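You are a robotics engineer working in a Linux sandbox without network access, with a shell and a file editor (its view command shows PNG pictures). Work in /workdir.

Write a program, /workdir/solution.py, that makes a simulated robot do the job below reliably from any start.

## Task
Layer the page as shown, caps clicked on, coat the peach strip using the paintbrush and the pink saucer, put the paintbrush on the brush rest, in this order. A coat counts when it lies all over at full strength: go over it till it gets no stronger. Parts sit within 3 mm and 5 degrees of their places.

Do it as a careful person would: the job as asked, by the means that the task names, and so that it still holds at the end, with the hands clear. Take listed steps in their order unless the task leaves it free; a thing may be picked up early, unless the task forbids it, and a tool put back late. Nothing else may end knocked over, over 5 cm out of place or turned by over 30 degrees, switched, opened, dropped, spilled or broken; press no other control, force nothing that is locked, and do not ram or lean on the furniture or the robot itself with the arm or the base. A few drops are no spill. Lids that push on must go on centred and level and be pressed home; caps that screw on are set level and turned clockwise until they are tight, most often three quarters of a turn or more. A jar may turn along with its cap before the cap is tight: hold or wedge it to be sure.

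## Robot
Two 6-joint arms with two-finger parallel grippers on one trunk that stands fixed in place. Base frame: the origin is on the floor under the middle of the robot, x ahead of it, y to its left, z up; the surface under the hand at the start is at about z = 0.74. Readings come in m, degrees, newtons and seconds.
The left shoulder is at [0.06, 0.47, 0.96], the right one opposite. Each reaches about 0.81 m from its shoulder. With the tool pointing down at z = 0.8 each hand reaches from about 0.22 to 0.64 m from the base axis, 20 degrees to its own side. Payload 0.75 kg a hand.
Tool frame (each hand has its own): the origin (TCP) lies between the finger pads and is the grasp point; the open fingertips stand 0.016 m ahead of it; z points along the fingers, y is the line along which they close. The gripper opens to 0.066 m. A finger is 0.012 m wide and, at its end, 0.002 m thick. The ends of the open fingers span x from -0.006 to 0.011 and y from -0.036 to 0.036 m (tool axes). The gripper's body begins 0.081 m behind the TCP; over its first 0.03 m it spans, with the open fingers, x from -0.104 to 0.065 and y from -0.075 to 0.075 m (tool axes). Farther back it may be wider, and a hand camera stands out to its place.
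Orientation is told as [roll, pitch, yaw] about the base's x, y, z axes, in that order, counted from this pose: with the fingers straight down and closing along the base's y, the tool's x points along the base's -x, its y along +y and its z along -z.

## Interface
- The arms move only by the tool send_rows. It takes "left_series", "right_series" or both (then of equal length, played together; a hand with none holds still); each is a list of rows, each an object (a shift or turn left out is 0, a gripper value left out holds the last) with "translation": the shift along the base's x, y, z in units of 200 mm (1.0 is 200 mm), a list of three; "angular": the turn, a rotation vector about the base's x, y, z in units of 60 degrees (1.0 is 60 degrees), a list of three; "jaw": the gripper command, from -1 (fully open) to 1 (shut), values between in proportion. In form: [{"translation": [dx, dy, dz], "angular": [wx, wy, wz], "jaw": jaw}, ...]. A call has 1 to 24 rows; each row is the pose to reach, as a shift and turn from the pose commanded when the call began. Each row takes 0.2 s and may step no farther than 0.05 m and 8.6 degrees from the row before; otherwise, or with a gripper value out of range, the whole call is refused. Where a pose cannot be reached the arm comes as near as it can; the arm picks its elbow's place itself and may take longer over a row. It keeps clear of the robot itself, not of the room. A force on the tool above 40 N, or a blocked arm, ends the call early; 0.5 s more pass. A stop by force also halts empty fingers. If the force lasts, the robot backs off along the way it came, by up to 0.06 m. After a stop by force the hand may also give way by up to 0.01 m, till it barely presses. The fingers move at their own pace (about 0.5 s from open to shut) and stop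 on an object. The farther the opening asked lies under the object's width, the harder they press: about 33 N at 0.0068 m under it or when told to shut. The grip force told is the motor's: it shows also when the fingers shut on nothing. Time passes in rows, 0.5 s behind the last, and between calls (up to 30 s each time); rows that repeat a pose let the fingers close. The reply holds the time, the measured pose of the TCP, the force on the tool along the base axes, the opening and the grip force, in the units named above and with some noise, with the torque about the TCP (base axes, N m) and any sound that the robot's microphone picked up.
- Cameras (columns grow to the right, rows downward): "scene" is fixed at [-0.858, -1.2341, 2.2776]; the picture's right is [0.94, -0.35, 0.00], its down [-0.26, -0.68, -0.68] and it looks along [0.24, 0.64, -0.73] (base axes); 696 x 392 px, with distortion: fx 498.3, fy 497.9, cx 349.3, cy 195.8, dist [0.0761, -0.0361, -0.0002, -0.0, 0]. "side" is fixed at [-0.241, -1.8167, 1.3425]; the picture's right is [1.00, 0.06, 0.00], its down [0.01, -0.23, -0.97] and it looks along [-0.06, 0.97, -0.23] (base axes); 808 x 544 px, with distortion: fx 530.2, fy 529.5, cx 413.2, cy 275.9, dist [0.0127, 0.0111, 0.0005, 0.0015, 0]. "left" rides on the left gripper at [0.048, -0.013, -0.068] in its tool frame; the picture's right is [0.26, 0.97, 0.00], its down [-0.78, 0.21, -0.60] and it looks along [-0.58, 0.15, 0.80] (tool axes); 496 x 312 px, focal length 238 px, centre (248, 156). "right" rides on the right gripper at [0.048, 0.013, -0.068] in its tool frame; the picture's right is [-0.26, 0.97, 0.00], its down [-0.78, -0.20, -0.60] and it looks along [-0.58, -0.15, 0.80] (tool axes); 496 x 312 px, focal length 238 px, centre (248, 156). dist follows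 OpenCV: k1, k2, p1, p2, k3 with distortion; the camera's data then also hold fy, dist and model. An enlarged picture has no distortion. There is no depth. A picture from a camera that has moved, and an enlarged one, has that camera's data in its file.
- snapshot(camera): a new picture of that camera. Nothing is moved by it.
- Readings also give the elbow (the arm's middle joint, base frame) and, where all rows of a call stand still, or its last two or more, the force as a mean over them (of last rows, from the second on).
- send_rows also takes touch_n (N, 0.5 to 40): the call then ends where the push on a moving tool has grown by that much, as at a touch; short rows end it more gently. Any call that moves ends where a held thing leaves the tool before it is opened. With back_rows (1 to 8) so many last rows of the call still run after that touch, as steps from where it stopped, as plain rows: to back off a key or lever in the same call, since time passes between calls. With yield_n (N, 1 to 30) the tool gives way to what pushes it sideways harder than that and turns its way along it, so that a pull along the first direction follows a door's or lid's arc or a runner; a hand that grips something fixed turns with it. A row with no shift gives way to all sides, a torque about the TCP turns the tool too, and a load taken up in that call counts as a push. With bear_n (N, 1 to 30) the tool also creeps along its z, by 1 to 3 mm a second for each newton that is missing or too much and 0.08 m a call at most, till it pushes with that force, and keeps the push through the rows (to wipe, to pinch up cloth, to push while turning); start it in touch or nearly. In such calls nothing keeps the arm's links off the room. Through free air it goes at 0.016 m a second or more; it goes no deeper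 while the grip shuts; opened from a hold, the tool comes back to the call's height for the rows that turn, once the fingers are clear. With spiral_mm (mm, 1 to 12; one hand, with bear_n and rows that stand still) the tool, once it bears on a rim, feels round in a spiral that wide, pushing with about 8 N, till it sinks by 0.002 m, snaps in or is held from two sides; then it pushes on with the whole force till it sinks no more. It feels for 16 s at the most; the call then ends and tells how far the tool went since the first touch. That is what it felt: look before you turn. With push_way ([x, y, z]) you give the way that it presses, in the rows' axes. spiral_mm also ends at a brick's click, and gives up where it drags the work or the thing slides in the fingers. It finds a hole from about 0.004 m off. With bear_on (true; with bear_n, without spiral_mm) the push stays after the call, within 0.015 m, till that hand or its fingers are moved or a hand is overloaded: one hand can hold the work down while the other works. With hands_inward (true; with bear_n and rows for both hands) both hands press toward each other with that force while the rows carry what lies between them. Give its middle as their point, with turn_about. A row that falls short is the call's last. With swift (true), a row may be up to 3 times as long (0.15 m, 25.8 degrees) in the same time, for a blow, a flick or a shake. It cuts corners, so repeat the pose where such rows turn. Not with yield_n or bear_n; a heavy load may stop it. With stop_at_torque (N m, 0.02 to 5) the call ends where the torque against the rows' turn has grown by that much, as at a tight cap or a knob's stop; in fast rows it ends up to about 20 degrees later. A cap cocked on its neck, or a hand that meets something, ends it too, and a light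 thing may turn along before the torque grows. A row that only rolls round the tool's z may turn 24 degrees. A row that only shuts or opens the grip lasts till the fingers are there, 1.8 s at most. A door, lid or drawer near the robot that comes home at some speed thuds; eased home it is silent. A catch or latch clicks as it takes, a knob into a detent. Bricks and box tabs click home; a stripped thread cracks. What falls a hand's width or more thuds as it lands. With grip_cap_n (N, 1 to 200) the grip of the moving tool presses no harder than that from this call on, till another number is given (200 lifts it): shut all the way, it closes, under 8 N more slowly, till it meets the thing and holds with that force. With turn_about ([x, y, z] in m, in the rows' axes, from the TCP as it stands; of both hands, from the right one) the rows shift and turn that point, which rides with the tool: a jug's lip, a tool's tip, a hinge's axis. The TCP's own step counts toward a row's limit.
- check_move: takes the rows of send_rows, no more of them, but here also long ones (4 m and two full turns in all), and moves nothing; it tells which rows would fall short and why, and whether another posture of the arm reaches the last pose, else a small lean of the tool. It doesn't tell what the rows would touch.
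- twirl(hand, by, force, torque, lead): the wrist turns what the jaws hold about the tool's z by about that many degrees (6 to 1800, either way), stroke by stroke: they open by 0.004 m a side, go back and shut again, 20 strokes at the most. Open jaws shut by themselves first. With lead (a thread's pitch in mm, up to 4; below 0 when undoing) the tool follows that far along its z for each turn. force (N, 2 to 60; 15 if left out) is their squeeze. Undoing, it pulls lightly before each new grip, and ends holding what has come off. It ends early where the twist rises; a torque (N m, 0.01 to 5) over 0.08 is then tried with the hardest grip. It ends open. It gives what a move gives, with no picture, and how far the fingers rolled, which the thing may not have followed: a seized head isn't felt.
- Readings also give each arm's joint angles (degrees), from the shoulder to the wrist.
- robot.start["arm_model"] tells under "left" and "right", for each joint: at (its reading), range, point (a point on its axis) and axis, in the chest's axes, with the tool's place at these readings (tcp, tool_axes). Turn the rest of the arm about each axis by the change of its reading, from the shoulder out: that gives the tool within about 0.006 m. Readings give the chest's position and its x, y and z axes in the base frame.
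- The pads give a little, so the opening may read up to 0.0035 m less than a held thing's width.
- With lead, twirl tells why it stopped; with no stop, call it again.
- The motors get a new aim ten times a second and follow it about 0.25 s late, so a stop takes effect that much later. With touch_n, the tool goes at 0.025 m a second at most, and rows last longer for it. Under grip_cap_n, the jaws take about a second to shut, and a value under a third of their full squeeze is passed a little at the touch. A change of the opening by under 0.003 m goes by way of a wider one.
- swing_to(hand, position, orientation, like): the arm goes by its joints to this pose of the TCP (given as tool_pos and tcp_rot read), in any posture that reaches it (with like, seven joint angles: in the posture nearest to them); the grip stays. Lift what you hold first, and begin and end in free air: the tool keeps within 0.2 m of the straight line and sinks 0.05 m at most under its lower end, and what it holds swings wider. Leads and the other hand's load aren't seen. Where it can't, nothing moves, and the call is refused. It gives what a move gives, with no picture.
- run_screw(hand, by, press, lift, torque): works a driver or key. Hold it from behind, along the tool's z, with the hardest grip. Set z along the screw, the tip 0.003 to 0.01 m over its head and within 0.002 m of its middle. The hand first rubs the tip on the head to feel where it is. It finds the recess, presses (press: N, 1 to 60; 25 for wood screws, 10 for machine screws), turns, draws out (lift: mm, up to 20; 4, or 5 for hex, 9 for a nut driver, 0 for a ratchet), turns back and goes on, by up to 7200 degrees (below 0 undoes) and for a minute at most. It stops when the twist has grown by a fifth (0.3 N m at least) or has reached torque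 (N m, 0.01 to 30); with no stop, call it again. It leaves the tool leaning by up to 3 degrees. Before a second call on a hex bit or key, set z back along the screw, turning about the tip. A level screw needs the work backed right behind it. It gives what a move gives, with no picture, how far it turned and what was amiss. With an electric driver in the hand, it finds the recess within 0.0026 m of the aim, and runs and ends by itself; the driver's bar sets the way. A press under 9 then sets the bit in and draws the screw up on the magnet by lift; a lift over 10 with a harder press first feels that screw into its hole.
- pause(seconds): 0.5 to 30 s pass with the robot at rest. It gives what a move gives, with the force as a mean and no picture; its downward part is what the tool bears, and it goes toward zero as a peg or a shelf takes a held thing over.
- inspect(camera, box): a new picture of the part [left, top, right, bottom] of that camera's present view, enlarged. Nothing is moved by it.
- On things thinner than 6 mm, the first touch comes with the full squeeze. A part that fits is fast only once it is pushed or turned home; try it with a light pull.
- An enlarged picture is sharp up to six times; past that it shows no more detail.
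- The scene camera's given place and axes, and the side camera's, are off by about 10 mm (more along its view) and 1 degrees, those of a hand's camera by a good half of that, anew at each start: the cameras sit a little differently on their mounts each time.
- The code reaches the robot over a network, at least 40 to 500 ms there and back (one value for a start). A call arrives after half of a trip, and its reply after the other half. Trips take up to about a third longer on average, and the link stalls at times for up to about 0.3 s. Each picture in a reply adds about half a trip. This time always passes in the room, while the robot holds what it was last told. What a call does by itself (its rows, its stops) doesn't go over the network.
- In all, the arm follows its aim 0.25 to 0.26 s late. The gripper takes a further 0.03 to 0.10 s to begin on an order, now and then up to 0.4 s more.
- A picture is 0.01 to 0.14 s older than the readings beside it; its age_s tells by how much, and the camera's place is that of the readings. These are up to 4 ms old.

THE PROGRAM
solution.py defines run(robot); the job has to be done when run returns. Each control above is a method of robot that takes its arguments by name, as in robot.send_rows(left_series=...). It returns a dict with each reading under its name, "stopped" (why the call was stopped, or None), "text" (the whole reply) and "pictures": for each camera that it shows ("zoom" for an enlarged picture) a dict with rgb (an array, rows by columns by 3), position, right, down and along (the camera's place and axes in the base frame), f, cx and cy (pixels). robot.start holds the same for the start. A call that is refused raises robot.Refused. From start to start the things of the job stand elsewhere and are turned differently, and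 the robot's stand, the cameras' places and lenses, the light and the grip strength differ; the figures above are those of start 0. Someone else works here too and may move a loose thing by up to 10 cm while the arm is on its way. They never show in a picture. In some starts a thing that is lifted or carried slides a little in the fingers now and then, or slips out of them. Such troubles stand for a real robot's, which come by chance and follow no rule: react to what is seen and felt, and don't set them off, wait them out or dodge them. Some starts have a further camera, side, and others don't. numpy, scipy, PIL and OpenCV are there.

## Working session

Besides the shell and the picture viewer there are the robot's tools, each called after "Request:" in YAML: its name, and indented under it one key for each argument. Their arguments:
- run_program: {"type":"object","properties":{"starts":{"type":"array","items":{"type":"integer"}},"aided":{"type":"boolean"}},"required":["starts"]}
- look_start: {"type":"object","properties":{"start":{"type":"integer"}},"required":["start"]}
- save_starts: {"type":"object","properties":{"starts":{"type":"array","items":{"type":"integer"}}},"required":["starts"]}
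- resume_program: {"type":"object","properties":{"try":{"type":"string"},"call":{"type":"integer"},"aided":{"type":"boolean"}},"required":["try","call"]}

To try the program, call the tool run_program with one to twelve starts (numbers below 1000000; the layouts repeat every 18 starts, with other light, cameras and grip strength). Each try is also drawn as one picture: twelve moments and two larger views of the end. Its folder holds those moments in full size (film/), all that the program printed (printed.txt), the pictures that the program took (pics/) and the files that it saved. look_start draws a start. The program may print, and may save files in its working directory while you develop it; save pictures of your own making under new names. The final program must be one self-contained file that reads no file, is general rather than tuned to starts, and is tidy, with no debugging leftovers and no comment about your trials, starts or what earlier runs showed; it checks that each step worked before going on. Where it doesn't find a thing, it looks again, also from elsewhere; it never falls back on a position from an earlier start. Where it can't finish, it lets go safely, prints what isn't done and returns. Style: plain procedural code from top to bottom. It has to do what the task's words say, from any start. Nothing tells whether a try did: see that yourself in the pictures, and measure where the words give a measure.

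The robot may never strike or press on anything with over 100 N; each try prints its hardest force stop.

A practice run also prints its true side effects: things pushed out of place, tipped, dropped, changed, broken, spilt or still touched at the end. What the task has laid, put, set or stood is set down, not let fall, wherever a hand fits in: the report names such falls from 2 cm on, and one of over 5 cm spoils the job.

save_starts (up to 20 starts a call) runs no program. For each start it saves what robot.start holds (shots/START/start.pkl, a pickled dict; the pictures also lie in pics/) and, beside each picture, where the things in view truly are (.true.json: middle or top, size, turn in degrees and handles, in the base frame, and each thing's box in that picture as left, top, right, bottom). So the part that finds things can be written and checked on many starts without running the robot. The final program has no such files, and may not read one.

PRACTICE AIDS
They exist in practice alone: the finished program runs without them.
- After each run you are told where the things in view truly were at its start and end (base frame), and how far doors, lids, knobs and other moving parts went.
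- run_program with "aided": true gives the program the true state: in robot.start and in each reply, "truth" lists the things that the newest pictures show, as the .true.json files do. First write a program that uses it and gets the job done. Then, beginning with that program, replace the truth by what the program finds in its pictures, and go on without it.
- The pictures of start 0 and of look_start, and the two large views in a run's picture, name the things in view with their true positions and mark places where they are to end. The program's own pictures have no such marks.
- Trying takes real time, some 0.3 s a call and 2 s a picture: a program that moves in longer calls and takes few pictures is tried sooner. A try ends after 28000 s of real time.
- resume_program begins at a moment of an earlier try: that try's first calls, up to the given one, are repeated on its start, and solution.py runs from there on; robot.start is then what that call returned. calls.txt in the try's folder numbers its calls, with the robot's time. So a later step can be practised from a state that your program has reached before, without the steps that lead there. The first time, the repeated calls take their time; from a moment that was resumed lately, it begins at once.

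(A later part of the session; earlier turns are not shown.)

```bash
cd /workdir; wc -l src/*; cat src/10_geometry.py src/15_things.py src/20_arm.py
```

```text
  113 src/10_geometry.py
  136 src/15_things.py
  267 src/20_arm.py
  208 src/30_vision.py
  132 src/40_calibration.py
  243 src/50_find.py
  150 src/60_handling.py
  128 src/70_strips.py
  178 src/80_caps.py
  125 src/85_brush.py
  187 src/87_paint.py
   61 src/90_job.py
 1928 total
"""Layer the journal page, cap its posts, coat the peach strip and lay the brush on its rest.

Places are kept in the board's frame: its origin lies on the table under the middle of the page,
x runs along the strips, away from the robot, and z up. Each arm finds this frame, and the errors
of its own joints and camera, by fitting known outlines to the pictures of its hand camera.
"""
import re
from itertools import product

import cv2
import numpy as np
from scipy.ndimage import map_coordinates, maximum_filter1d, uniform_filter1d
from scipy.spatial.transform import Rotation

MM = 0.001
DEG = np.pi / 180
UP = np.array([0.0, 0.0, 1.0])


class Record:
    """Named values."""

    def __init__(self, **values):
        vars(self).update(values)


class Trouble(Exception):
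    """A step can't be done."""


class Setback(Exception):
    """A step has gone wrong and is to be begun again."""


world = Record()


# ---------------------------------------------------------------- geometry

def rx(a):
    return np.array([[1, 0, 0], [0, np.cos(a), -np.sin(a)], [0, np.sin(a), np.cos(a)]])


def ry(a):
    return np.array([[np.cos(a), 0, np.sin(a)], [0, 1, 0], [-np.sin(a), 0, np.cos(a)]])


def rz(a):
    return np.array([[np.cos(a), -np.sin(a), 0], [np.sin(a), np.cos(a), 0], [0, 0, 1]])


def turn(vector):
    return cv2.Rodrigues(np.array(vector, float))[0]


def turn_vector(rotation):
    return Rotation.from_matrix(rotation).as_rotvec()


def pose(place=(0, 0, 0), rotation=np.eye(3)):
    result = np.eye(4)
    result[:3, :3], result[:3, 3] = rotation, place
    return result


def inverse(frame):
    return np.linalg.inv(frame)


def carry(frame, points):
    return np.asarray(points) @ frame[:3, :3].T + frame[:3, 3]


def shifted(frame, by):
    return pose(frame[:3, 3] + by, frame[:3, :3])


def nudge(six):
    return pose(six[:3], turn(six[3:]))


def difference(a, b):
    """The shift and turn from pose a to pose b, in a's axes."""
    step = inverse(a) @ b
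    return np.r_[step[:3, 3], turn_vector(step[:3, :3])]


def between(a, b, step, step_turn):
    """Poses on the straight way from a (left out) to b."""
    shift, vector = b[:3, 3] - a[:3, 3], turn_vector(b[:3, :3] @ a[:3, :3].T)
    count = int(max(norm(shift) / step, norm(vector) / step_turn)) + 1
    return [pose(a[:3, 3] + shift * t, turn(vector * t) @ a[:3, :3]) for t in np.arange(1, count + 1) / count]


def norm(vectors):
    return np.linalg.norm(vectors, axis=-1)


def spread(shift_mm, turn_deg):
    """Uncertainty of a pose, as six numbers."""
    return np.r_[np.ones(3) * shift_mm * MM, np.ones(3) * turn_deg * DEG]


def bearing(vector):
    return np.arctan2(vector[1], vector[0])


def tilt(frame):
    return np.arccos(np.clip(frame[2, 2], -1, 1))


def wrap(angle, period=2 * np.pi):
    return (angle + period / 2) % period - period / 2


# ---------------------------------------------------------------- the things

def block(size, spacing=0.02):
    """Points on the top and bottom of a box that stands on its origin."""
    xs, ys = (np.linspace(-side / 2, side / 2, 2 + int(side / spacing)) for side in size[:2])
    return np.array([(x, y, z) for x in xs for y in ys for z in (0, size[2])])


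def turned(profile, sides=24):
    """Points of a round thing, from pairs of radius and height in mm."""
    angles = np.arange(sides) * 2 * np.pi / sides
    return np.array([(r * np.cos(a), r * np.sin(a), z) for r, z in profile for a in angles]) * MM


def rod(sections):
    """Points of a thing along x, from its sections: place, half width and half height in mm."""
    angles = np.arange(12) * np.pi / 6
    return np.array([(x, wide * np.cos(a), high * np.sin(a)) for x, wide, high in sections for a in angles]) * MM


def body(kind, frame, points, **more):
    return Record(kind=kind, pose=frame, points=points, lost=False, **more)


BOARD_TOP, PAGE_TOP, LAYER = 0.009, 0.021, 0.004
POST_X, POST_Y, POST_FREE = 0.086, 0.040, 0.008
STRIP_LENGTH, ASLANT = 0.2, 13 * DEG
STRIP_WIDTH = {"blue": 0.056, "black": 0.036, "peach": 0.058}
STRIP_WARMTH = {"blue": (-2, -0.15), "black": (-0.25, 0.15), "peach": (0.03, 0.6)}
WIDTH = {"cap": 0.014, "brush": 0.0105, **STRIP_WIDTH}
NAMES = {"brush": "paintbrush", "saucer": "saucer", "cap": "cap", **{kind: kind + " strip" for kind in STRIP_WIDTH}}
SUPPLY = (("blue", -0.15), ("blue", 0.225), ("black", 0.305), ("black", 0.375), ("peach", 0.138))
LAYERS = (("blue", (-POST_Y, POST_Y)), ("black", (-POST_Y, POST_Y)), ("peach", (0.0,)))
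POSTS = ((1, 1, 2), (1, -1, 2), (-1, 1, 2), (-1, -1, 2), (1, 0, 3), (-1, 0, 3))
CAP = turned(((6.8, -6), (6.8, 4.5), (6, 5.4), (4, 6.2), (1, 6.6)))
HANDLE = rod([(x, r, r) for x, r in ((-96, 3.5), (-80, 4.4), (-60, 5.3), (-40, 5.9), (-20, 6.3), (0, 6.5), (20, 6.4), (45, 5.7))])
FERRULE = rod(((58, 5.8, 5), (82, 9.4, 2.9), (95.5, 10.5, 2.3)))
BRISTLES = rod(((96, 10.5, 2.2), (105, 11.7, 2.2), (118, 11.8, 0.5)))
BRUSH = np.vstack([HANDLE, FERRULE, BRISTLES])
BRUSH_TIP = np.array([0.118, 0, 0])
ON_REST, ON_SUPPORTS = pose([-0.024, -0.235, 0.030]), pose([-0.008, SUPPLY[0][1], 0.0265])
SAUCER = turned(((34, -6), (40, 6.5)))
POOL = turned(((33.6, 2.7),), 36)
PARTS = {"brush": (("handle", HANDLE), ("ferrule", FERRULE), ("bristles", BRISTLES)), "saucer": (("paint", POOL),)}
LEAFLET_FOOT, LEAFLET_SLOPE, LEAFLET_SIDE, LEAFLET_TOP = 0.18, 2.0, 0.36, 0.28

FINGER_TIP = np.array([[-1.2, 0, 16], [-1.2, 2, 16], [8.4, 0, 16], [8.4, 1.6, 16]]) * MM
FINGER_WAIST = np.array([[-11.4, 2.8, -12], [-11.4, 12, -12], [13.9, 2.8, -12], [13.9, 14.1, -12]]) * MM
FINGER_ROOT = np.array([[-21, 4, -36], [-21, 24, -36], [19.5, 4, -36], [19.5, 25, -36],
                        [-28, 4, -56], [-28, 27, -56], [26, 4, -56], [26, 27, -56]]) * MM
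PAD_MIDDLE = 3.6 * MM
HAND_BODY = np.vstack([block((0.169, 0.15, 0.03)) + [-0.0195, 0, -0.111], block((0.13, 0.11, 0.06)) + [0, 0, -0.2],
                       block((0.02, 0.05, 0.02)) + [0.048, 0, -0.081]])

CELL, CORNER, CELLS = 0.002, np.array([-0.5, -0.9]), np.array([550, 900])
ROOMS = np.array([0, 2, 4, 6, 10, 14]) * MM


def lay_out_board():
    world.board = body("board", pose(), block((0.3, 0.84, BOARD_TOP), 0.08))
    world.page = body("page", pose([0, -0.0015, PAGE_TOP]), block((0.21, 0.143, 0), 0.05))
    world.strips = [body(kind, pose([0, y, PAGE_TOP]), block((STRIP_LENGTH, STRIP_WIDTH[kind], LAYER), 0.012))
                    for kind, y in SUPPLY]
    world.posts = [body("post", pose([x * POST_X, y * POST_Y, PAGE_TOP + layers * LAYER]),
                        turned(((2.5, -4), (2.5, 4.5), (1, 7.6)), 12), cap=None) for x, y, layers in POSTS]
    boxes = [((0, 0), (0.214, 0.149, PAGE_TOP))]
    boxes += [(np.multiply(corner, place), size) for corner in product((-1, 1), (-1, 1))
              for place, size in (((0.088, 0.078), (0.027, 0.009, 0.017)), ((0.111, 0.056), (0.009, 0.027, 0.017)))]
    boxes += [((x, y), (0.01, STRIP_WIDTH[kind] - 0.02, PAGE_TOP)) for kind, y in SUPPLY for x in (-0.052, 0.052)]
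    boxes += [((x, ON_REST[1, 3] + y), (0.011, wide, high)) for x in (-0.07, 0.02)
              for y, wide, high in ((0, 0.04, 0.025), (-0.016, 0.008, 0.033), (0.016, 0.008, 0.033))]
    world.fixtures = [body("block", pose([x, y, 0]), block(size, 1)) for (x, y), size in boxes]
    world.caps, world.brush, world.saucer = [], body("brush", ON_REST, BRUSH), body("saucer", ON_REST, SAUCER)
    world.brush.lost = world.saucer.lost = True


def things():
    known = [world.board, *world.fixtures, *world.posts, *world.strips, *world.caps, world.brush, world.saucer]
    return [thing for thing in known if not thing.lost]


def solids(*without):
    return [thing for thing in things() if thing.kind in ("board", "block", *STRIP_WIDTH) and thing not in without]


def finger_points(width, side, *parts):
    return (np.vstack(parts) + [0, width / 2, 0]) * [1, side, 1]


def hand_points(width):
    """Points all over the hand; those far from the fingertips stand out by a margin."""
    sections = np.vstack([np.linspace(FINGER_TIP, FINGER_WAIST, 9), np.linspace(FINGER_WAIST, FINGER_ROOT[:4], 4)[1:],
                          FINGER_ROOT[None, 4:]])
    finger = np.concatenate([sections, (sections[:, :2] + sections[:, 2:]) / 2], axis=1).reshape(-1, 3)
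    return np.vstack([finger_points(width, -1, finger), finger_points(width, 1, finger), HAND_BODY + [0, 0, 4 * MM]])


def cells(points):
    return np.clip(np.round((np.asarray(points)[..., :2] - CORNER) / CELL), 0, CELLS - 1).astype(np.int32)


def relief(*without, more=()):
    """Maps of how high things stand over the table, with the things widened by each of ROOMS."""
    parts = []
    for thing in [*things(), *more]:
        if thing not in without:
            points, plan = carry(thing.pose, thing.points), thing.points[:, :2]
            aslant = thing.kind in STRIP_WIDTH and tilt(thing.pose) > DEG
            xs = np.unique(plan[:, 0]) if aslant or thing.kind == "brush" else (-1, 1)
            ys = np.unique(plan[:, 1]) if aslant else (-1, 1)
            parts += [points[((plan >= low) & (plan <= high)).all(1)]
                      for low, high in zip(product(xs[:-1], ys[:-1]), product(xs[1:], ys[1:]))]
    heights = np.zeros(CELLS, np.float32)
    for part in sorted(parts, key=lambda part: part[:, 2].max()):
        cv2.fillConvexPoly(heights, cv2.convexHull(cells(part)[:, ::-1].copy()), float(part[:, 2].max()))
    xs, ys = (CORNER[i] + CELL * np.arange(CELLS[i]) for i in (0, 1))
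    leaflet = np.outer(np.clip((xs - LEAFLET_FOOT) * LEAFLET_SLOPE, 0, LEAFLET_TOP), abs(ys) < LEAFLET_SIDE)
    heights = np.maximum(heights, leaflet, dtype=np.float32)
    discs = [cv2.getStructuringElement(cv2.MORPH_ELLIPSE, (2 * round(r / CELL) + 1,) * 2) for r in ROOMS]
    return np.array([cv2.dilate(heights, disc) for disc in discs])


def height_at(heights, points):
    at = cells(points)
    return heights[..., at[..., 0], at[..., 1]]


def height_over(heights, points):
    return points[..., 2] - height_at(heights, points)


def room(heights, points):
    """How far these points could shift sideways without meeting anything; negative where they already do."""
    return ROOMS[(height_over(heights, points) > 0).all(-1)].max(initial=-1)

# ---------------------------------------------------------------- the arms

TABLE_HEIGHT = 0.74
DOWN = np.diag([-1.0, 1.0, -1.0])
FLANGE = np.array([[0.0, 0, 1], [0, 1, 0], [-1, 0, 0]])
UPPER_ARM, FOREARM, HAND = np.hypot(0.3, 0.06), 0.3, 0.1998
LONGEST = 0.597
ELBOW_BEND = np.arctan2(0.06, 0.3)
JOINT_LOW = np.array([-170, -98, 15, -160, 14, -168]) * DEG
JOINT_HIGH = np.array([170, 69, 170, 160, 120, 168]) * DEG
FRICTION = np.array([0.14, 0.8, 0.3, 0.15, 0.2, 0.2]) * DEG
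AT_REST = np.array([0, 0.4, 0, 0, 0, 0])
STIFFNESS = np.array([55, 240, 260, 45, 100, 10])
WIDEST = 0.066
HEADROOM, LOOSE_HEIGHT, HOVER = 0.012, 0.036, 0.035
TRUNK_FRONT, TRUNK_TOP = 0.18, 0.835
HEIGHT_WEIGHT = 0.55
TOUCH = 9


def hand_pose(place, yaw=0.0, pitch=0.0):
    """Fingers down, closing across the heading yaw, and leaning toward that heading by pitch."""
    return pose(place, rz(yaw) @ ry(-pitch) @ DOWN)


def forward(side, q):
    """The tool's pose as seen from the shoulder."""
    base = rz(side * q[0])
    forearm = base @ ry(q[1] + q[2] - np.pi / 2)
    tool = forearm @ rx(side * q[3]) @ ry(q[4]) @ rx(side * q[5]) @ FLANGE
    return pose(base @ ry(q[1]) @ [0.06, 0, 0.3] + forearm[:, 0] * FOREARM + tool[:, 2] * HAND, tool)


def backward(side, tool):
    """Joint angles for a pose as seen from the shoulder; out of reach, the elbow comes out straight."""
    wrist = tool[:3, 3] - HAND * tool[:3, 2]
    bend = np.arccos(np.clip((wrist @ wrist - UPPER_ARM ** 2 - FOREARM ** 2) / (2 * UPPER_ARM * FOREARM), -1, 1))
    swing = np.arctan2(wrist[1], wrist[0])
    lean = np.arctan2(np.hypot(*wrist[:2]), wrist[2]) - ELBOW_BEND
    lean -= np.arctan2(FOREARM * np.sin(bend), UPPER_ARM + FOREARM * np.cos(bend))
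    rest = (rz(swing) @ ry(lean + bend + ELBOW_BEND - np.pi / 2)).T @ tool[:3, :3] @ FLANGE.T
    return np.array([side * swing, lean, bend + ELBOW_BEND, side * np.arctan2(rest[1, 0], -rest[2, 0]),
                     np.arccos(np.clip(rest[0, 0], -1, 1)), side * np.arctan2(rest[0, 1], rest[0, 2])])


def levers(side, q):
    """How the tool shifts and turns with each joint; one row to a joint."""
    tool = forward(side, q)
    moved = [forward(side, q + step) for step in np.eye(6) * 1e-4]
    return np.array([np.r_[m[:3, 3] - tool[:3, 3], turn_vector(m[:3, :3] @ tool[:3, :3].T)] for m in moved]) / 1e-4


def make_arm(name, side):
    along = np.array([-0.5762, -0.153 * side, 0.8029])
    right = np.array([-0.2561 * side, 0.9667, -0.0015])
    axes = Rotation.from_matrix(np.array([right, np.cross(along, right), along]).T).as_matrix()
    told_mount = pose([0.0475, 0.0128 * side, -0.0679 - 0.0003 * side], axes)
    base = np.array([0.06, -0.47 * side, 0.96])
    return Record(name=name, side=side, base=base, told_mount=told_mount, mount=told_mount,
                  offsets=np.zeros(6), shoulder=base - TABLE_HEIGHT * UP, sightings=[], command=None,
                  seen_mount=None, jaw=WIDEST, focal=238.0, held=None, grip=None)


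def told_pose(arm):
    angles = world.reply[arm.name + "_tcp_rot"]
    return pose(world.reply[arm.name + "_tool_pos"], Rotation.from_euler("xyz", angles, degrees=True).as_matrix() @ DOWN)


def told_joints(arm):
    return backward(arm.side, shifted(told_pose(arm), -arm.base))


def tool_at(arm, q):
    """Where the tool truly is at these joint readings."""
    return shifted(forward(arm.side, q + arm.offsets), arm.shoulder)


def joints_for(arm, tool):
    return backward(arm.side, shifted(tool, -arm.shoulder)) - arm.offsets


def where(arm):
    return tool_at(arm, told_joints(arm))


def opening(arm):
    return world.reply[arm.name + "_gripper_width"]


def push(arm):
    """The upward force on the tool."""
    return world.reply[arm.name + "_ft_force"][2]


def note(reply):
    """Keep the newest readings, and all sounds in their order."""
    world.reply = reply
    world.sounds += re.findall(r"\w+", " ".join(re.findall(r"^heard: (.*)", reply["text"], re.MULTILINE)))


def slack(arm, tool):
    """How far the joints are from their limits at this pose; negative where it can't be reached."""
    q = joints_for(arm, tool)
    wrist = norm(tool[:3, 3] - HAND * tool[:3, 2] - arm.shoulder)
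    spare = min((q - JOINT_LOW).min(), (JOINT_HIGH - q).min(), (LONGEST - wrist) * 10)
    if spare > 0:
        hand = carry(shifted(forward(arm.side, q), arm.base), HAND_BODY)
        spare = min(spare, 15 * np.maximum(hand[:, 0] - TRUNK_FRONT, hand[:, 2] - TRUNK_TOP).min())
    return spare


def command_for(arm, q, way=0):
    """The command that brings the joints to q against their sag and their friction, moving that way."""
    upper, fore = np.sin(q[1] + ELBOW_BEND), np.sin(q[1] + q[2])
    sag = np.array([0, -0.6 * upper - 0.85 * fore, -0.5 * fore, 0, -0.15, 0]) * DEG
    return shifted(forward(arm.side, q + sag + way * FRICTION), arm.base)


def swing(arm, q):
    """Go to these joint readings by an absolute move, after which the command is known exactly."""
    arm.command = command_for(arm, q)
    angles = Rotation.from_matrix(arm.command[:3, :3] @ DOWN).as_euler("xyz", degrees=True)
    try:
        note(world.robot.swing_to(hand=arm.name, position=arm.command[:3, 3].tolist(), orientation=angles.tolist(),
                                  like=np.insert(q / DEG, 2, 0).tolist()))
    except world.robot.Refused:
        arm.command = told_pose(arm)


def send(arm, commands, **options):
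    """Play these commands as rows. A row that the arm falls short of is passed over."""
    shortfalls = 0
    while commands:
        rows = []
        for command in commands:
            rows += between(rows[-1] if rows else arm.command, command, 0.048, 8.3 * DEG)
        series = [{"translation": ((row[:3, 3] - arm.command[:3, 3]) / 0.2).tolist(),
                   "angular": (turn_vector(row[:3, :3] @ arm.command[:3, :3].T) / (60 * DEG)).tolist(),
                   "jaw": 1 - 2 * arm.jaw / WIDEST} for row in rows[:24]]
        note(world.robot.send_rows(**{arm.name + "_series": series}, **options))
        stopped, short = world.reply["stopped"], re.search(r"out of reach.*?rows? (\d+)", world.reply["text"])
        arm.command, commands = rows[len(series) - 1], rows[int(short[1]) if short else 24:]
        if stopped or short:
            swing(arm, told_joints(arm))
        if arm.held and opening(arm) < WIDTH[arm.held.kind] - 0.007:
            arm.held.pose, arm.held.lost, arm.held = where(arm) @ inverse(arm.grip), True, None
            raise Setback("something has slipped from the fingers")
        shortfalls += bool(short)
        if stopped or shortfalls > 6:
            raise Setback(stopped or "the arm falls short")


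def follow(arm, path, **options):
    """Run through these joint readings, one to a row, and come to rest at the last."""
    commands, last, way = [], told_joints(arm), np.zeros(6)
    for q in path:
        way = np.where(abs(q - last) > 0.02 * DEG, np.sign(q - last), way)
        commands.append(command_for(arm, q, way))
        last = q
    send(arm, commands + [commands[-1], command_for(arm, last, AT_REST)], **options)


def move(arm, *goals, step=0.03, **options):
    """Move the tool through these poses along straight lines."""
    path, last = [], where(arm)
    for goal in goals:
        path += [joints_for(arm, tool) for tool in between(last, goal, step, 6 * DEG)]
        last = goal
    follow(arm, path, **options)


def laden_hand(arm):
    """Points all over the hand and what it holds, in the tool's frame."""
    points = hand_points(max(arm.jaw, opening(arm)))
    return np.vstack([points, carry(inverse(arm.grip), arm.held.points)]) if arm.held else points


def travel(arm, goal, step=0.035):
    """Go to goal just above all that stands in the way, turning the joints evenly."""
    heights, points = relief(arm.held)[-1].clip(LOOSE_HEIGHT) * bool(arm.sightings), laden_hand(arm)

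    def lift(tool):
        return max(0, HEADROOM - height_over(heights, carry(tool, points)).min())

    start = where(arm)
    first, last = (joints_for(arm, within_reach(arm, shifted(end, lift(end) * UP))) for end in (start, goal))
    count = int(abs(last - first) @ [0.8, 0.8, 0.6, 0.4, 0.4, 0.2] / 0.008) + 2
    tools = [tool_at(arm, q) for q in np.linspace(first, last, count)]
    lifts = uniform_filter1d(maximum_filter1d([lift(tool) for tool in tools], 13), 7)
    tools = [within_reach(arm, shifted(tool, by * UP)) for tool, by in zip(tools, lifts)]
    path = between(start, tools[0], step, 6 * DEG) + tools[:1] * int(tools[0][2, 3] > start[2, 3] + 5 * MM)
    for tool in tools[1:-1]:
        gap = difference(path[-1], tool)
        if norm(gap[:3]) > 0.8 * step or norm(gap[3:]) > 6 * DEG:
            path.append(tool)
    path += tools[-1:] * int(tools[-1][2, 3] > goal[2, 3] + 5 * MM) + tools[-1:] + between(tools[-1], goal, step, 6 * DEG)
    follow(arm, [joints_for(arm, tool) for tool in path])


def within_reach(arm, tool):
    """The pose, drawn toward the shoulder if the arm is too short for it."""
    wrist = tool[:3, 3] - HAND * tool[:3, 2] - arm.shoulder
    most = np.sqrt(max(LONGEST ** 2 - wrist[2] ** 2, 0.01))
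    return shifted(tool, wrist * [1, 1, 0] * min(0, most / norm(wrist[:2]) - 1))


def park(arm):
    rest = hand_pose(arm.shoulder + [0.24, 0.02 * arm.side, 0.02])
    if norm(where(arm)[:3, 3] - rest[:3, 3]) > 0.03:
        travel(arm, rest)


def make_way(arm):
    """Send the other arm home, unless it watches this one paint."""
    if arm.held is not world.brush:
        park(world.left if arm is world.right else world.right)


def off_by(arm, goal, points):
    """How far these points of the tool are from their places, sideways or (counting less) in height."""
    gaps = carry(goal, points) - carry(where(arm), points)
    return max(norm(gaps[:, :2]).max(), abs(gaps[:, 2]).max() * HEIGHT_WEIGHT)


def settle(arm, goal, within=0.8 * MM, points=((0, 0, 0),), tries=6):
    """Edge toward goal till these points of the tool are that near. Returns how near they are.

    The joint that lifts the upper arm sticks, so the others do the fine work. A touch ends it.
    """
    def misses(q):
        tool = tool_at(arm, q)
        return np.r_[((carry(goal, points) - carry(tool, points)) * [1, 1, HEIGHT_WEIGHT]).ravel(), difference(tool, goal)[3:] * 0.03]

    first = None
    for _ in range(tries):
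        if off_by(arm, goal, points) < within or push(arm) > TOUCH:
            break
        q = told_joints(arm)
        if abs(joints_for(arm, goal) - q)[1] > 0.6 * DEG:
            move(arm, goal)
            first = None
            continue
        if first is None:
            first, change, way = backward(arm.side, shifted(arm.command, -arm.base)), np.zeros(6), np.zeros(6)
        slopes = np.array([misses(q) - misses(q + step) for step in np.diag([1, 0, 1, 1, 1, 1]) * 1e-4]).T / 1e-4
        step = np.linalg.solve(slopes.T @ slopes + np.eye(6) * 0.03 ** 2, slopes.T @ misses(q))
        moving = abs(step) * norm(slopes.T) > 0.15 * MM
        change += moving * (step + 0.6 * FRICTION * (np.sign(step) - way))
        way = np.where(moving, np.sign(step), way)
        change[1] = -np.clip(change[2] + change[4], -0.6 * DEG, 0.6 * DEG)
        send(arm, [shifted(forward(arm.side, first + change), arm.base)])
    return off_by(arm, goal, points)


def press(arm, goal, force):
    """Go down to goal and push straight down there with about that force."""
    q = joints_for(arm, goal)
    down = -levers(arm.side, q)[:, 2]
    send(arm, [command_for(arm, q + down * force / STIFFNESS, np.sign(down) * (abs(down) > 0.05))] * 4)


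def set_jaw(arm, width, force=None):
    arm.jaw = float(np.clip(width, 0, WIDEST))
    send(arm, [arm.command], **({"grip_cap_n": force} if force else {}))
    return opening(arm)
```

```bash
cd /workdir; cat src/30_vision.py src/40_calibration.py
```

```text
# ---------------------------------------------------------------- pictures

CUES = {"page": (0, 0, 0.7), "board": (-0.8, -0.8, 1.0), "blue": (-0.8, 0, 0.8), "peach": (0.9, 0, -0.35),
        "black": (0, -0.3, -0.7), "finger": (-0.4, -0.4, -0.2),
        "handle": (0.1, 0, 0.6), "ferrule": (0.1, 0, 0.6), "paint": (0.4, -1.0, 0.6), "bristles": (0.5, -1.0, 0.5)}


def view_of(arm, picture):
    axes = Rotation.from_matrix(np.array([picture["right"], picture["down"], picture["along"]]).T).as_matrix()
    told = pose(picture["position"], axes) @ inverse(arm.told_mount)
    rgb = cv2.GaussianBlur(picture["rgb"].astype(np.float32), (0, 0), 0.7)
    view = Record(arm=arm, rgb=rgb, f=picture["f"], centre=np.array([picture["cx"], picture["cy"]]) - 0.5,
                  q=backward(arm.side, shifted(told, -arm.base)), width=opening(arm), cues={})
    return place_view(view)


def place_view(view):
    """Work out where the camera was, and what its own fingers hide."""
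    view.tool = tool_at(view.arm, view.q)
    view.eye = view.tool @ view.arm.mount
    if view.arm.held:
        view.arm.held.pose = view.tool @ inverse(view.arm.grip)
    hidden = np.zeros(view.rgb.shape[:2], np.uint8)
    for side in (-1, 1):
        for parts in ((FINGER_TIP, FINGER_WAIST), (FINGER_WAIST, FINGER_ROOT)):
            fill(hidden, view, carry(view.tool, finger_points(view.width, side, *parts)))
    view.fingers = cv2.dilate(hidden, np.ones((7, 7))) > 0
    return view


def look(arm, at=None, span=0.1):
    """A picture of the hand's camera; with at, one enlarged to show that span around that place."""
    if at is None:
        reply = world.robot.snapshot(camera=arm.name)
    else:
        seen = carry(inverse(where(arm) @ arm.mount), at)
        half = np.clip(arm.focal * span / seen[2], 84, 496) / 2 * np.array([1, 312 / 496])
        middle = np.clip(arm.focal * seen[:2] / seen[2] + [248, 156], half, [496, 312] - half)
        reply = world.robot.inspect(camera=arm.name, box=[int(v) for v in np.r_[middle - half, middle + half]])
    return view_of(arm, next(iter(reply["pictures"].values())))


def project(view, points):
    seen = carry(inverse(view.eye), points)
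    return view.f * seen[..., :2] / np.maximum(seen[..., 2:], MM) + view.centre


def depth(view, points):
    return (np.asarray(points) - view.eye[:3, 3]) @ view.eye[:3, 2]


def in_picture(view, pixels, margin=1):
    return ((pixels >= margin) & (pixels <= np.array(view.rgb.shape[1::-1]) - 1 - margin)).all(-1)


def sample(image, pixels, order=1):
    return map_coordinates(image, [pixels[..., 1], pixels[..., 0]], order=order, mode="nearest")


def fill(mask, view, points):
    points = points[depth(view, points) > 0.008]
    if len(points) > 2:
        cv2.fillConvexPoly(mask, cv2.convexHull(project(view, points).round().astype(np.int32)), 1)
    return mask


def from_above(view, xs, ys, height):
    """The picture spread on a level grid (rows along x), and where it shows that level."""
    grid = np.dstack([*np.meshgrid(xs, ys, indexing="ij"), np.full((len(xs), len(ys)), height)])
    pixels = project(view, grid).astype(np.float32)
    shown = in_picture(view, pixels) & (depth(view, grid) > 0.02) & ~sample(view.fingers, pixels, 0)
    return cv2.remap(view.rgb, pixels[..., 0], pixels[..., 1], cv2.INTER_LINEAR), shown


def brassiness(rgb):
    return (rgb[..., 1] - rgb[..., 2]) / (rgb[..., 1] + 12)


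def warmth(view, points):
    """How much more red than blue these points look, as far as the view shows them."""
    pixels = project(view, points)
    pixels = pixels[in_picture(view, pixels) & ~sample(view.fingers, pixels, 0) & (depth(view, points) > 0.02)]
    return np.log((sample(view.rgb[..., 0], pixels) + 5) / (sample(view.rgb[..., 2], pixels) + 5))


def cue(view, kind):
    """A picture in which things of that kind are brighter than what is around them."""
    if kind not in view.cues:
        if kind in ("handle", "ferrule"):
            view.cues[kind] = 0.7 * view.rgb.min(-1)
        elif kind == "bristles":
            view.cues[kind] = 150 * view.rgb @ np.float32(CUES[kind]) / (view.rgb[..., 1] + 30)
        elif kind in CUES:
            view.cues[kind] = view.rgb @ np.float32(CUES[kind])
        else:
            view.cues[kind] = 100 * brassiness(view.rgb).clip(0.1, 0.52)
    return view.cues[kind]


def outline(view, points, spacing):
    """Points along the silhouette of a convex thing, with their pixels and outward normals."""
    points = points[depth(view, points) > 0.015]
    if len(points) < 4:
        return np.zeros((0, 3)), np.zeros((0, 2)), np.zeros((0, 2))
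    ring = cv2.convexHull(project(view, points).astype(np.float32), returnPoints=False)[:, 0]
    corners = points[np.r_[ring, ring[0]]]
    pixels, depths = project(view, corners), depth(view, corners)
    sides = np.diff(pixels, axis=0)
    run = np.r_[0, np.cumsum(norm(sides))]
    at = np.arange(spacing / 2, run[-1], spacing)
    i = np.searchsorted(run, at) - 1
    t = ((at - run[i]) / norm(sides)[i])[:, None]
    deep = t * depths[i, None] / (t * depths[i, None] + (1 - t) * depths[i + 1, None])
    found = pixels[i] + t * sides[i]
    keep = in_picture(view, found, 3)
    normals = sides[i, ::-1] * [1, -1] / norm(sides)[i, None]
    return (corners[i] + deep * (corners[i + 1] - corners[i]))[keep], found[keep], normals[keep]


def behind(view, points, things):
    """Which of these points lie behind the box around one of the things."""
    hidden = np.zeros(len(points), bool)
    for thing in things:
        into = inverse(thing.pose)
        eye = carry(into, view.eye[:3, 3])
        rays = carry(into, points) - eye + 1e-9
        bounds = np.array([thing.points.min(0) - [MM, MM, 0], thing.points.max(0) + [MM, MM, 0]])
        cuts = (bounds[:, None] - eye) / rays
        enter, leave = cuts.min(0).max(1), cuts.max(0).min(1)
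        hidden |= (enter < leave) & (enter < 1 - 0.7 * MM / norm(rays)) & (leave > 0)
    return hidden


def trace(view, thing, frame, reach, covers):
    """Seek the thing's edges within reach (pixels) of its silhouette at that pose.

    Returns the silhouette's points, the pixels found for them, their normals and all points that were sought.
    """
    points, pixels, normals = outline(view, carry(frame, thing.points), 4)
    if thing.kind == "finger":
        free = carry(inverse(frame), points)[:, 2] > FINGER_WAIST[0, 2] + 2 * MM
    else:
        back = carry(thing.pose @ inverse(frame), points)
        free = ~sample(view.fingers, pixels, 0) & ~behind(view, back, [c for c in covers if c is not thing])
    if thing in world.strips:
        rise = thing.points[:, 2].max() - carry(inverse(frame), points)[:, 2:]
        free &= ((pixels - project(view, points + rise * frame[:3, 2])) * normals).sum(1) < 1
    points, pixels, normals = points[free], pixels[free], normals[free]
    steps = np.arange(-reach - 1, reach + 1.1, 0.5)
    across = sample(cue(view, thing.kind), pixels[:, None] + steps[:, None] * normals[:, None])
    across = np.maximum.accumulate(across[:, ::-1], axis=1)[:, ::-1]
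    if thing.kind not in CUES and reach < 6:
        across = np.minimum(across, across[:, -1:] + 22)
    drop = across[:, :-2] - across[:, 2:]
    best = drop.argmax(1) if len(drop) else np.zeros(0, int)
    i = np.flatnonzero((best > 0) & (best < drop.shape[1] - 1) & (drop.max(1, initial=0) > (4 if thing.kind in CUES else 1.5)))
    if thing.kind == "black" and len(i):
        inside = across[i, np.maximum(best[i] - 3, 0)]
        i = i[inside > np.percentile(inside, 80) - 75]
    before, peak, after = (drop[i, best[i] + k] for k in (-1, 0, 1))
    out = steps[best[i] + 1] + 0.25 * (before - after) / (before - 2 * peak + after - 1e-6)
    return points[i], pixels[i] + out[:, None] * normals[i], normals[i], points


def align(pairs, frame, doubt, reach, covers=()):
    """Move things as one, about frame and within doubt, till their outlines fit; pairs holds (view, thing).

    Returns the move, its information matrix, and the edge points sought and those that fit, with their count and share.
    """
    moved = np.eye(4)
    for reach in [reach] + [r for r in (30, 20, 13, 9, 6, 4, 3, 2) if r <= reach]:
        traces = [(view, *trace(view, thing, moved @ thing.pose, reach, covers)) for view, thing in pairs]
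        traces = [(view, carry(inverse(moved), points), *rest) for view, points, *rest in traces]
        for _ in range(4):
            misses, slopes, now = [], [], moved @ frame
            for view, points, pixels, normals, _ in traces:
                points = carry(moved, points)
                shown = project(view, points)
                inward = -((shown - view.centre) * normals).sum(1, keepdims=True)
                pull = np.hstack([view.f * normals, inward]) / depth(view, points)[:, None]
                pull = pull @ view.eye[:3, :3].T @ now[:3, :3]
                misses.append(((pixels - shown) * normals).sum(1))
                slopes.append(np.hstack([pull, np.cross(carry(inverse(now), points), pull)]))
            misses, slopes = np.concatenate(misses), np.vstack(slopes)
            weights = 1 / (1 + (misses / (0.3 + reach / 6)) ** 2)
            information = slopes.T @ (slopes * weights[:, None])
            step = np.linalg.solve(information + np.diag(doubt ** -2),
                                   slopes.T @ (weights * misses) - difference(frame, now) / doubt ** 2)
            moved = now @ nudge(step) @ inverse(frame)
    fitting = carry(moved, np.vstack([found[1] for found in traces]))[abs(misses) < 1]
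    sought = np.vstack([found[-1] for found in traces])
    return Record(moved=moved, information=information, fitting=fitting, sought=sought,
                  count=len(fitting), share=len(fitting) / max(1, len(sought)))


def locate(views, thing, frame, doubt, reach, about=None):
    """Fit one thing to the views, from that pose on. The result also holds its pose and whether it is seen there."""
    parts = [body(kind, frame, points) for kind, points in PARTS.get(thing.kind, [(thing.kind, thing.points)])]
    pairs = [(view, part) for view in views for part in parts]
    fit = align(pairs, frame if about is None else about, doubt, reach, solids(thing))
    fit.pose, fit.seen = fit.moved @ frame, fit.count > 15 and fit.share > (0.35 if thing is world.right.held is world.brush else 0.45)
    if thing.kind in STRIP_WIDTH and thing not in (world.left.held, world.right.held):
        fitting, sought = (sum(abs(carry(inverse(fit.pose), points)[:, 0]) > STRIP_LENGTH / 2 - 0.3 * MM)
                           for points in (fit.fitting, fit.sought))
        fit.seen = fit.seen and fitting > 0.35 * sought - 3
    return fit

# ---------------------------------------------------------------- calibration

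TOUR = {"left": ((-0.12, 0.36, 0.22, 0, -15), (-0.14, 0.25, 0.20, 0, -10), (-0.13, 0.10, 0.13, 35, 5), (-0.07, 0.14, 0.13, -50, 15),
                 (0.0, 0.04, 0.22, -25, 0), (-0.08, 0.02, 0.12, -45, 30), (-0.14, 0.02, 0.2, -15, -15)),
        "right": ((-0.13, -0.05, 0.22, 10, -12), (-0.13, -0.06, 0.11, -20, 5), (-0.07, -0.07, 0.12, 50, 25),
                  (0.08, -0.12, 0.2, 25, -10), (0.02, -0.26, 0.2, 80, -20), (0.08, -0.38, 0.22, 0, -20),
                  (-0.13, -0.42, 0.22, 0, -20), (-0.17, -0.47, 0.18, 60, -25), (-0.13, -0.24, 0.22, 0, -20))}


def find_board(view):
    """Match the pattern of page and strips to the view. Returns the move from where it was expected."""
    cell = 0.005
    xs, ys = np.arange(-0.4, 0.9, cell), np.arange(-0.9, 0.9, cell)
    top, shown = from_above(view, xs, ys, PAGE_TOP)
    red, green, blue = cv2.split(cv2.blur(top, (3, 3)))
    level = np.median(green[shown]) if shown.any() else 128
    classes = np.dstack([blue - red > 8, (blue > level) & (abs(red - blue) < 0.16 * red),
                         (green < level) & (red > blue) & (red < 1.75 * blue)])
    classes = ((classes - 0.4) * shown[..., None]).astype(np.float32)
    best = (-np.inf, None)
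    for yaw in np.arange(-18, 19, 3) * DEG:
        pattern = np.zeros((110, 190, 3), np.float32)
        layers = [(world.board, (0, 0, 0.4)), (world.page, (0, 1, 0))]
        for thing, weight in layers + [(s, (2 * (s.kind == "blue"), 0, 0)) for s in world.strips]:
            cells = carry(pose(rotation=rz(yaw)) @ thing.pose, thing.points)[:, 1::-1] / cell + [95, 55]
            cv2.fillConvexPoly(pattern, cv2.convexHull(cells.round().astype(np.int32)), weight)
        _, score, _, (column, row) = cv2.minMaxLoc(cv2.matchTemplate(classes, pattern, cv2.TM_CCORR))
        if score > best[0]:
            best = (score, pose([xs[row + 55], ys[column + 95], 0], rz(yaw)))
    return best[1]


def landmarks():
    loose = (world.left.held, world.right.held)
    return [world.board, world.page] + [s for s in world.strips if s.kind != "black" and not s.lost and s not in loose]


def sight(view, reach=6, doubt=spread(3, 1), least=60):
    """Find the camera's true pose from the landmarks, and calibrate the arm anew with it."""
    fit = align([(view, thing) for thing in landmarks()], view.eye, doubt, reach, [world.board, world.page, *world.strips])
    if fit.count < least or fit.share < 0.35:
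        return False
    unsure = np.linalg.inv(fit.information / 4 + np.diag(doubt ** -2))
    view.arm.sightings.append((view.q, inverse(fit.moved) @ view.eye, unsure))
    calibrate(view.arm)
    place_view(view)
    return True


def calibrate(arm):
    """Fit the joints' offsets, the shoulder's place and the camera's mount to all sightings, the newest above all."""
    weights = [np.linalg.inv(np.linalg.cholesky(unsure + np.diag(spread(0.5, 0.12) ** 2)))
               for _, _, unsure in arm.sightings[:-1]]
    weights.append(np.linalg.inv(np.linalg.cholesky(arm.sightings[-1][2] + np.diag(spread(0.15, 0.06) ** 2))))
    height = arm.base[2] - TABLE_HEIGHT

    seen_mount, mount_weight = arm.seen_mount

    def misses(x):
        mount = seen_mount @ nudge(x[9:])
        found = [weight @ difference(eye, shifted(forward(arm.side, q + x[:6]), x[6:9]) @ mount)
                 for (q, eye, _), weight in zip(arm.sightings, weights)]
        return np.r_[np.concatenate(found), x[:6] / (3 * DEG), (x[8] - height) / 0.005, mount_weight @ x[9:]]

    x, trust = np.r_[arm.offsets, arm.shoulder, difference(seen_mount, arm.mount)], np.ones(6 * len(weights) + 13)
    for _ in range(6):
        now = misses(x)
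        slopes = np.array([misses(x + step) - now for step in np.eye(len(x)) * 1e-5]).T / 1e-5
        step = np.linalg.lstsq(slopes * trust[:, None], -now * trust, rcond=None)[0]
        x = x + step
        trust[:-13] = np.repeat((1 + (misses(x)[:-13].reshape(-1, 6) ** 2).sum(1) / 20) ** -0.5, 6)
        if abs(step).max() < 1e-4 and trust.min() > 0.7:
            break
    arm.offsets, arm.shoulder, arm.mount = x[:6], x[6:9], seen_mount @ nudge(x[9:])


def fit_mount(arm, views):
    """Find where the camera sits on the hand from the outlines of the fingers at several openings."""
    best = None
    for shift in np.vstack([np.zeros(3), np.eye(3), -np.eye(3)]) * 8 * MM:
        arm.mount = shifted(arm.told_mount, shift)
        pairs = [(place_view(view), body("finger", view.tool, finger_points(view.width, side, FINGER_TIP, FINGER_WAIST)))
                 for view in views for side in (-1, 1)]
        fit = align(pairs, views[0].eye, spread(8, 0.7), 30)
        if best is None or fit.count > best[0].count:
            best = (fit, inverse(views[0].tool) @ inverse(fit.moved) @ views[0].eye)
        if fit.share > 0.85:
            break
    fit, arm.mount = best
    arm.seen_mount = (arm.mount, np.linalg.cholesky(fit.information + np.diag(spread(8, 0.7) ** -2)).T)
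    return fit.share > 0.7


def find_self(arm, view):
    """A sighting for an arm that isn't calibrated yet."""
    if arm.sightings and sight(view, 13, spread(20, 3), 80):
        return True
    view.eye = inverse(find_board(view)) @ view.eye
    return sight(view, 13, spread(30, 6), 100)


def tour(arm):
    """Views of this arm's half of the table, from several sides."""
    make_way(arm)
    arm.jaw, views = arm.jaw if arm.held else WIDEST, []
    for x, y, z, yaw, pitch in TOUR[arm.name]:
        travel(arm, within_reach(arm, hand_pose([x, y, z], yaw * DEG, pitch * DEG)))
        views.append(look(arm))
        find_self(arm, views[-1])
    return [place_view(view) for view in views]


def calibrate_arm(arm):
    """Find the board and the arm's own errors. Returns the views taken on the way."""
    make_way(arm)
    for ahead, across in ((0.27, 0.42), (0.33, 0.42), (0.27, 0.28), (0.33, 0.55), (0.22, 0.5)):
        travel(arm, hand_pose(arm.shoulder + [ahead, across * arm.side, 0.0]))
        views = []
        for width in (0.012, 0.038, WIDEST):
            set_jaw(arm, width)
            views.append(look(arm))
        if fit_mount(arm, views) and find_self(arm, place_view(views[-1])):
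            break
    else:
        raise Trouble("the %s camera doesn't find the board" % arm.name)
    views = views[-1:] + tour(arm)
    if len(arm.sightings) < 4:
        raise Trouble("the %s camera loses sight of the board" % arm.name)
    page = carry(world.page.pose, 0.8 * world.page.points)
    arm.white = np.median(np.concatenate([warmth(place_view(view), page) for view in views]))
    return views
```

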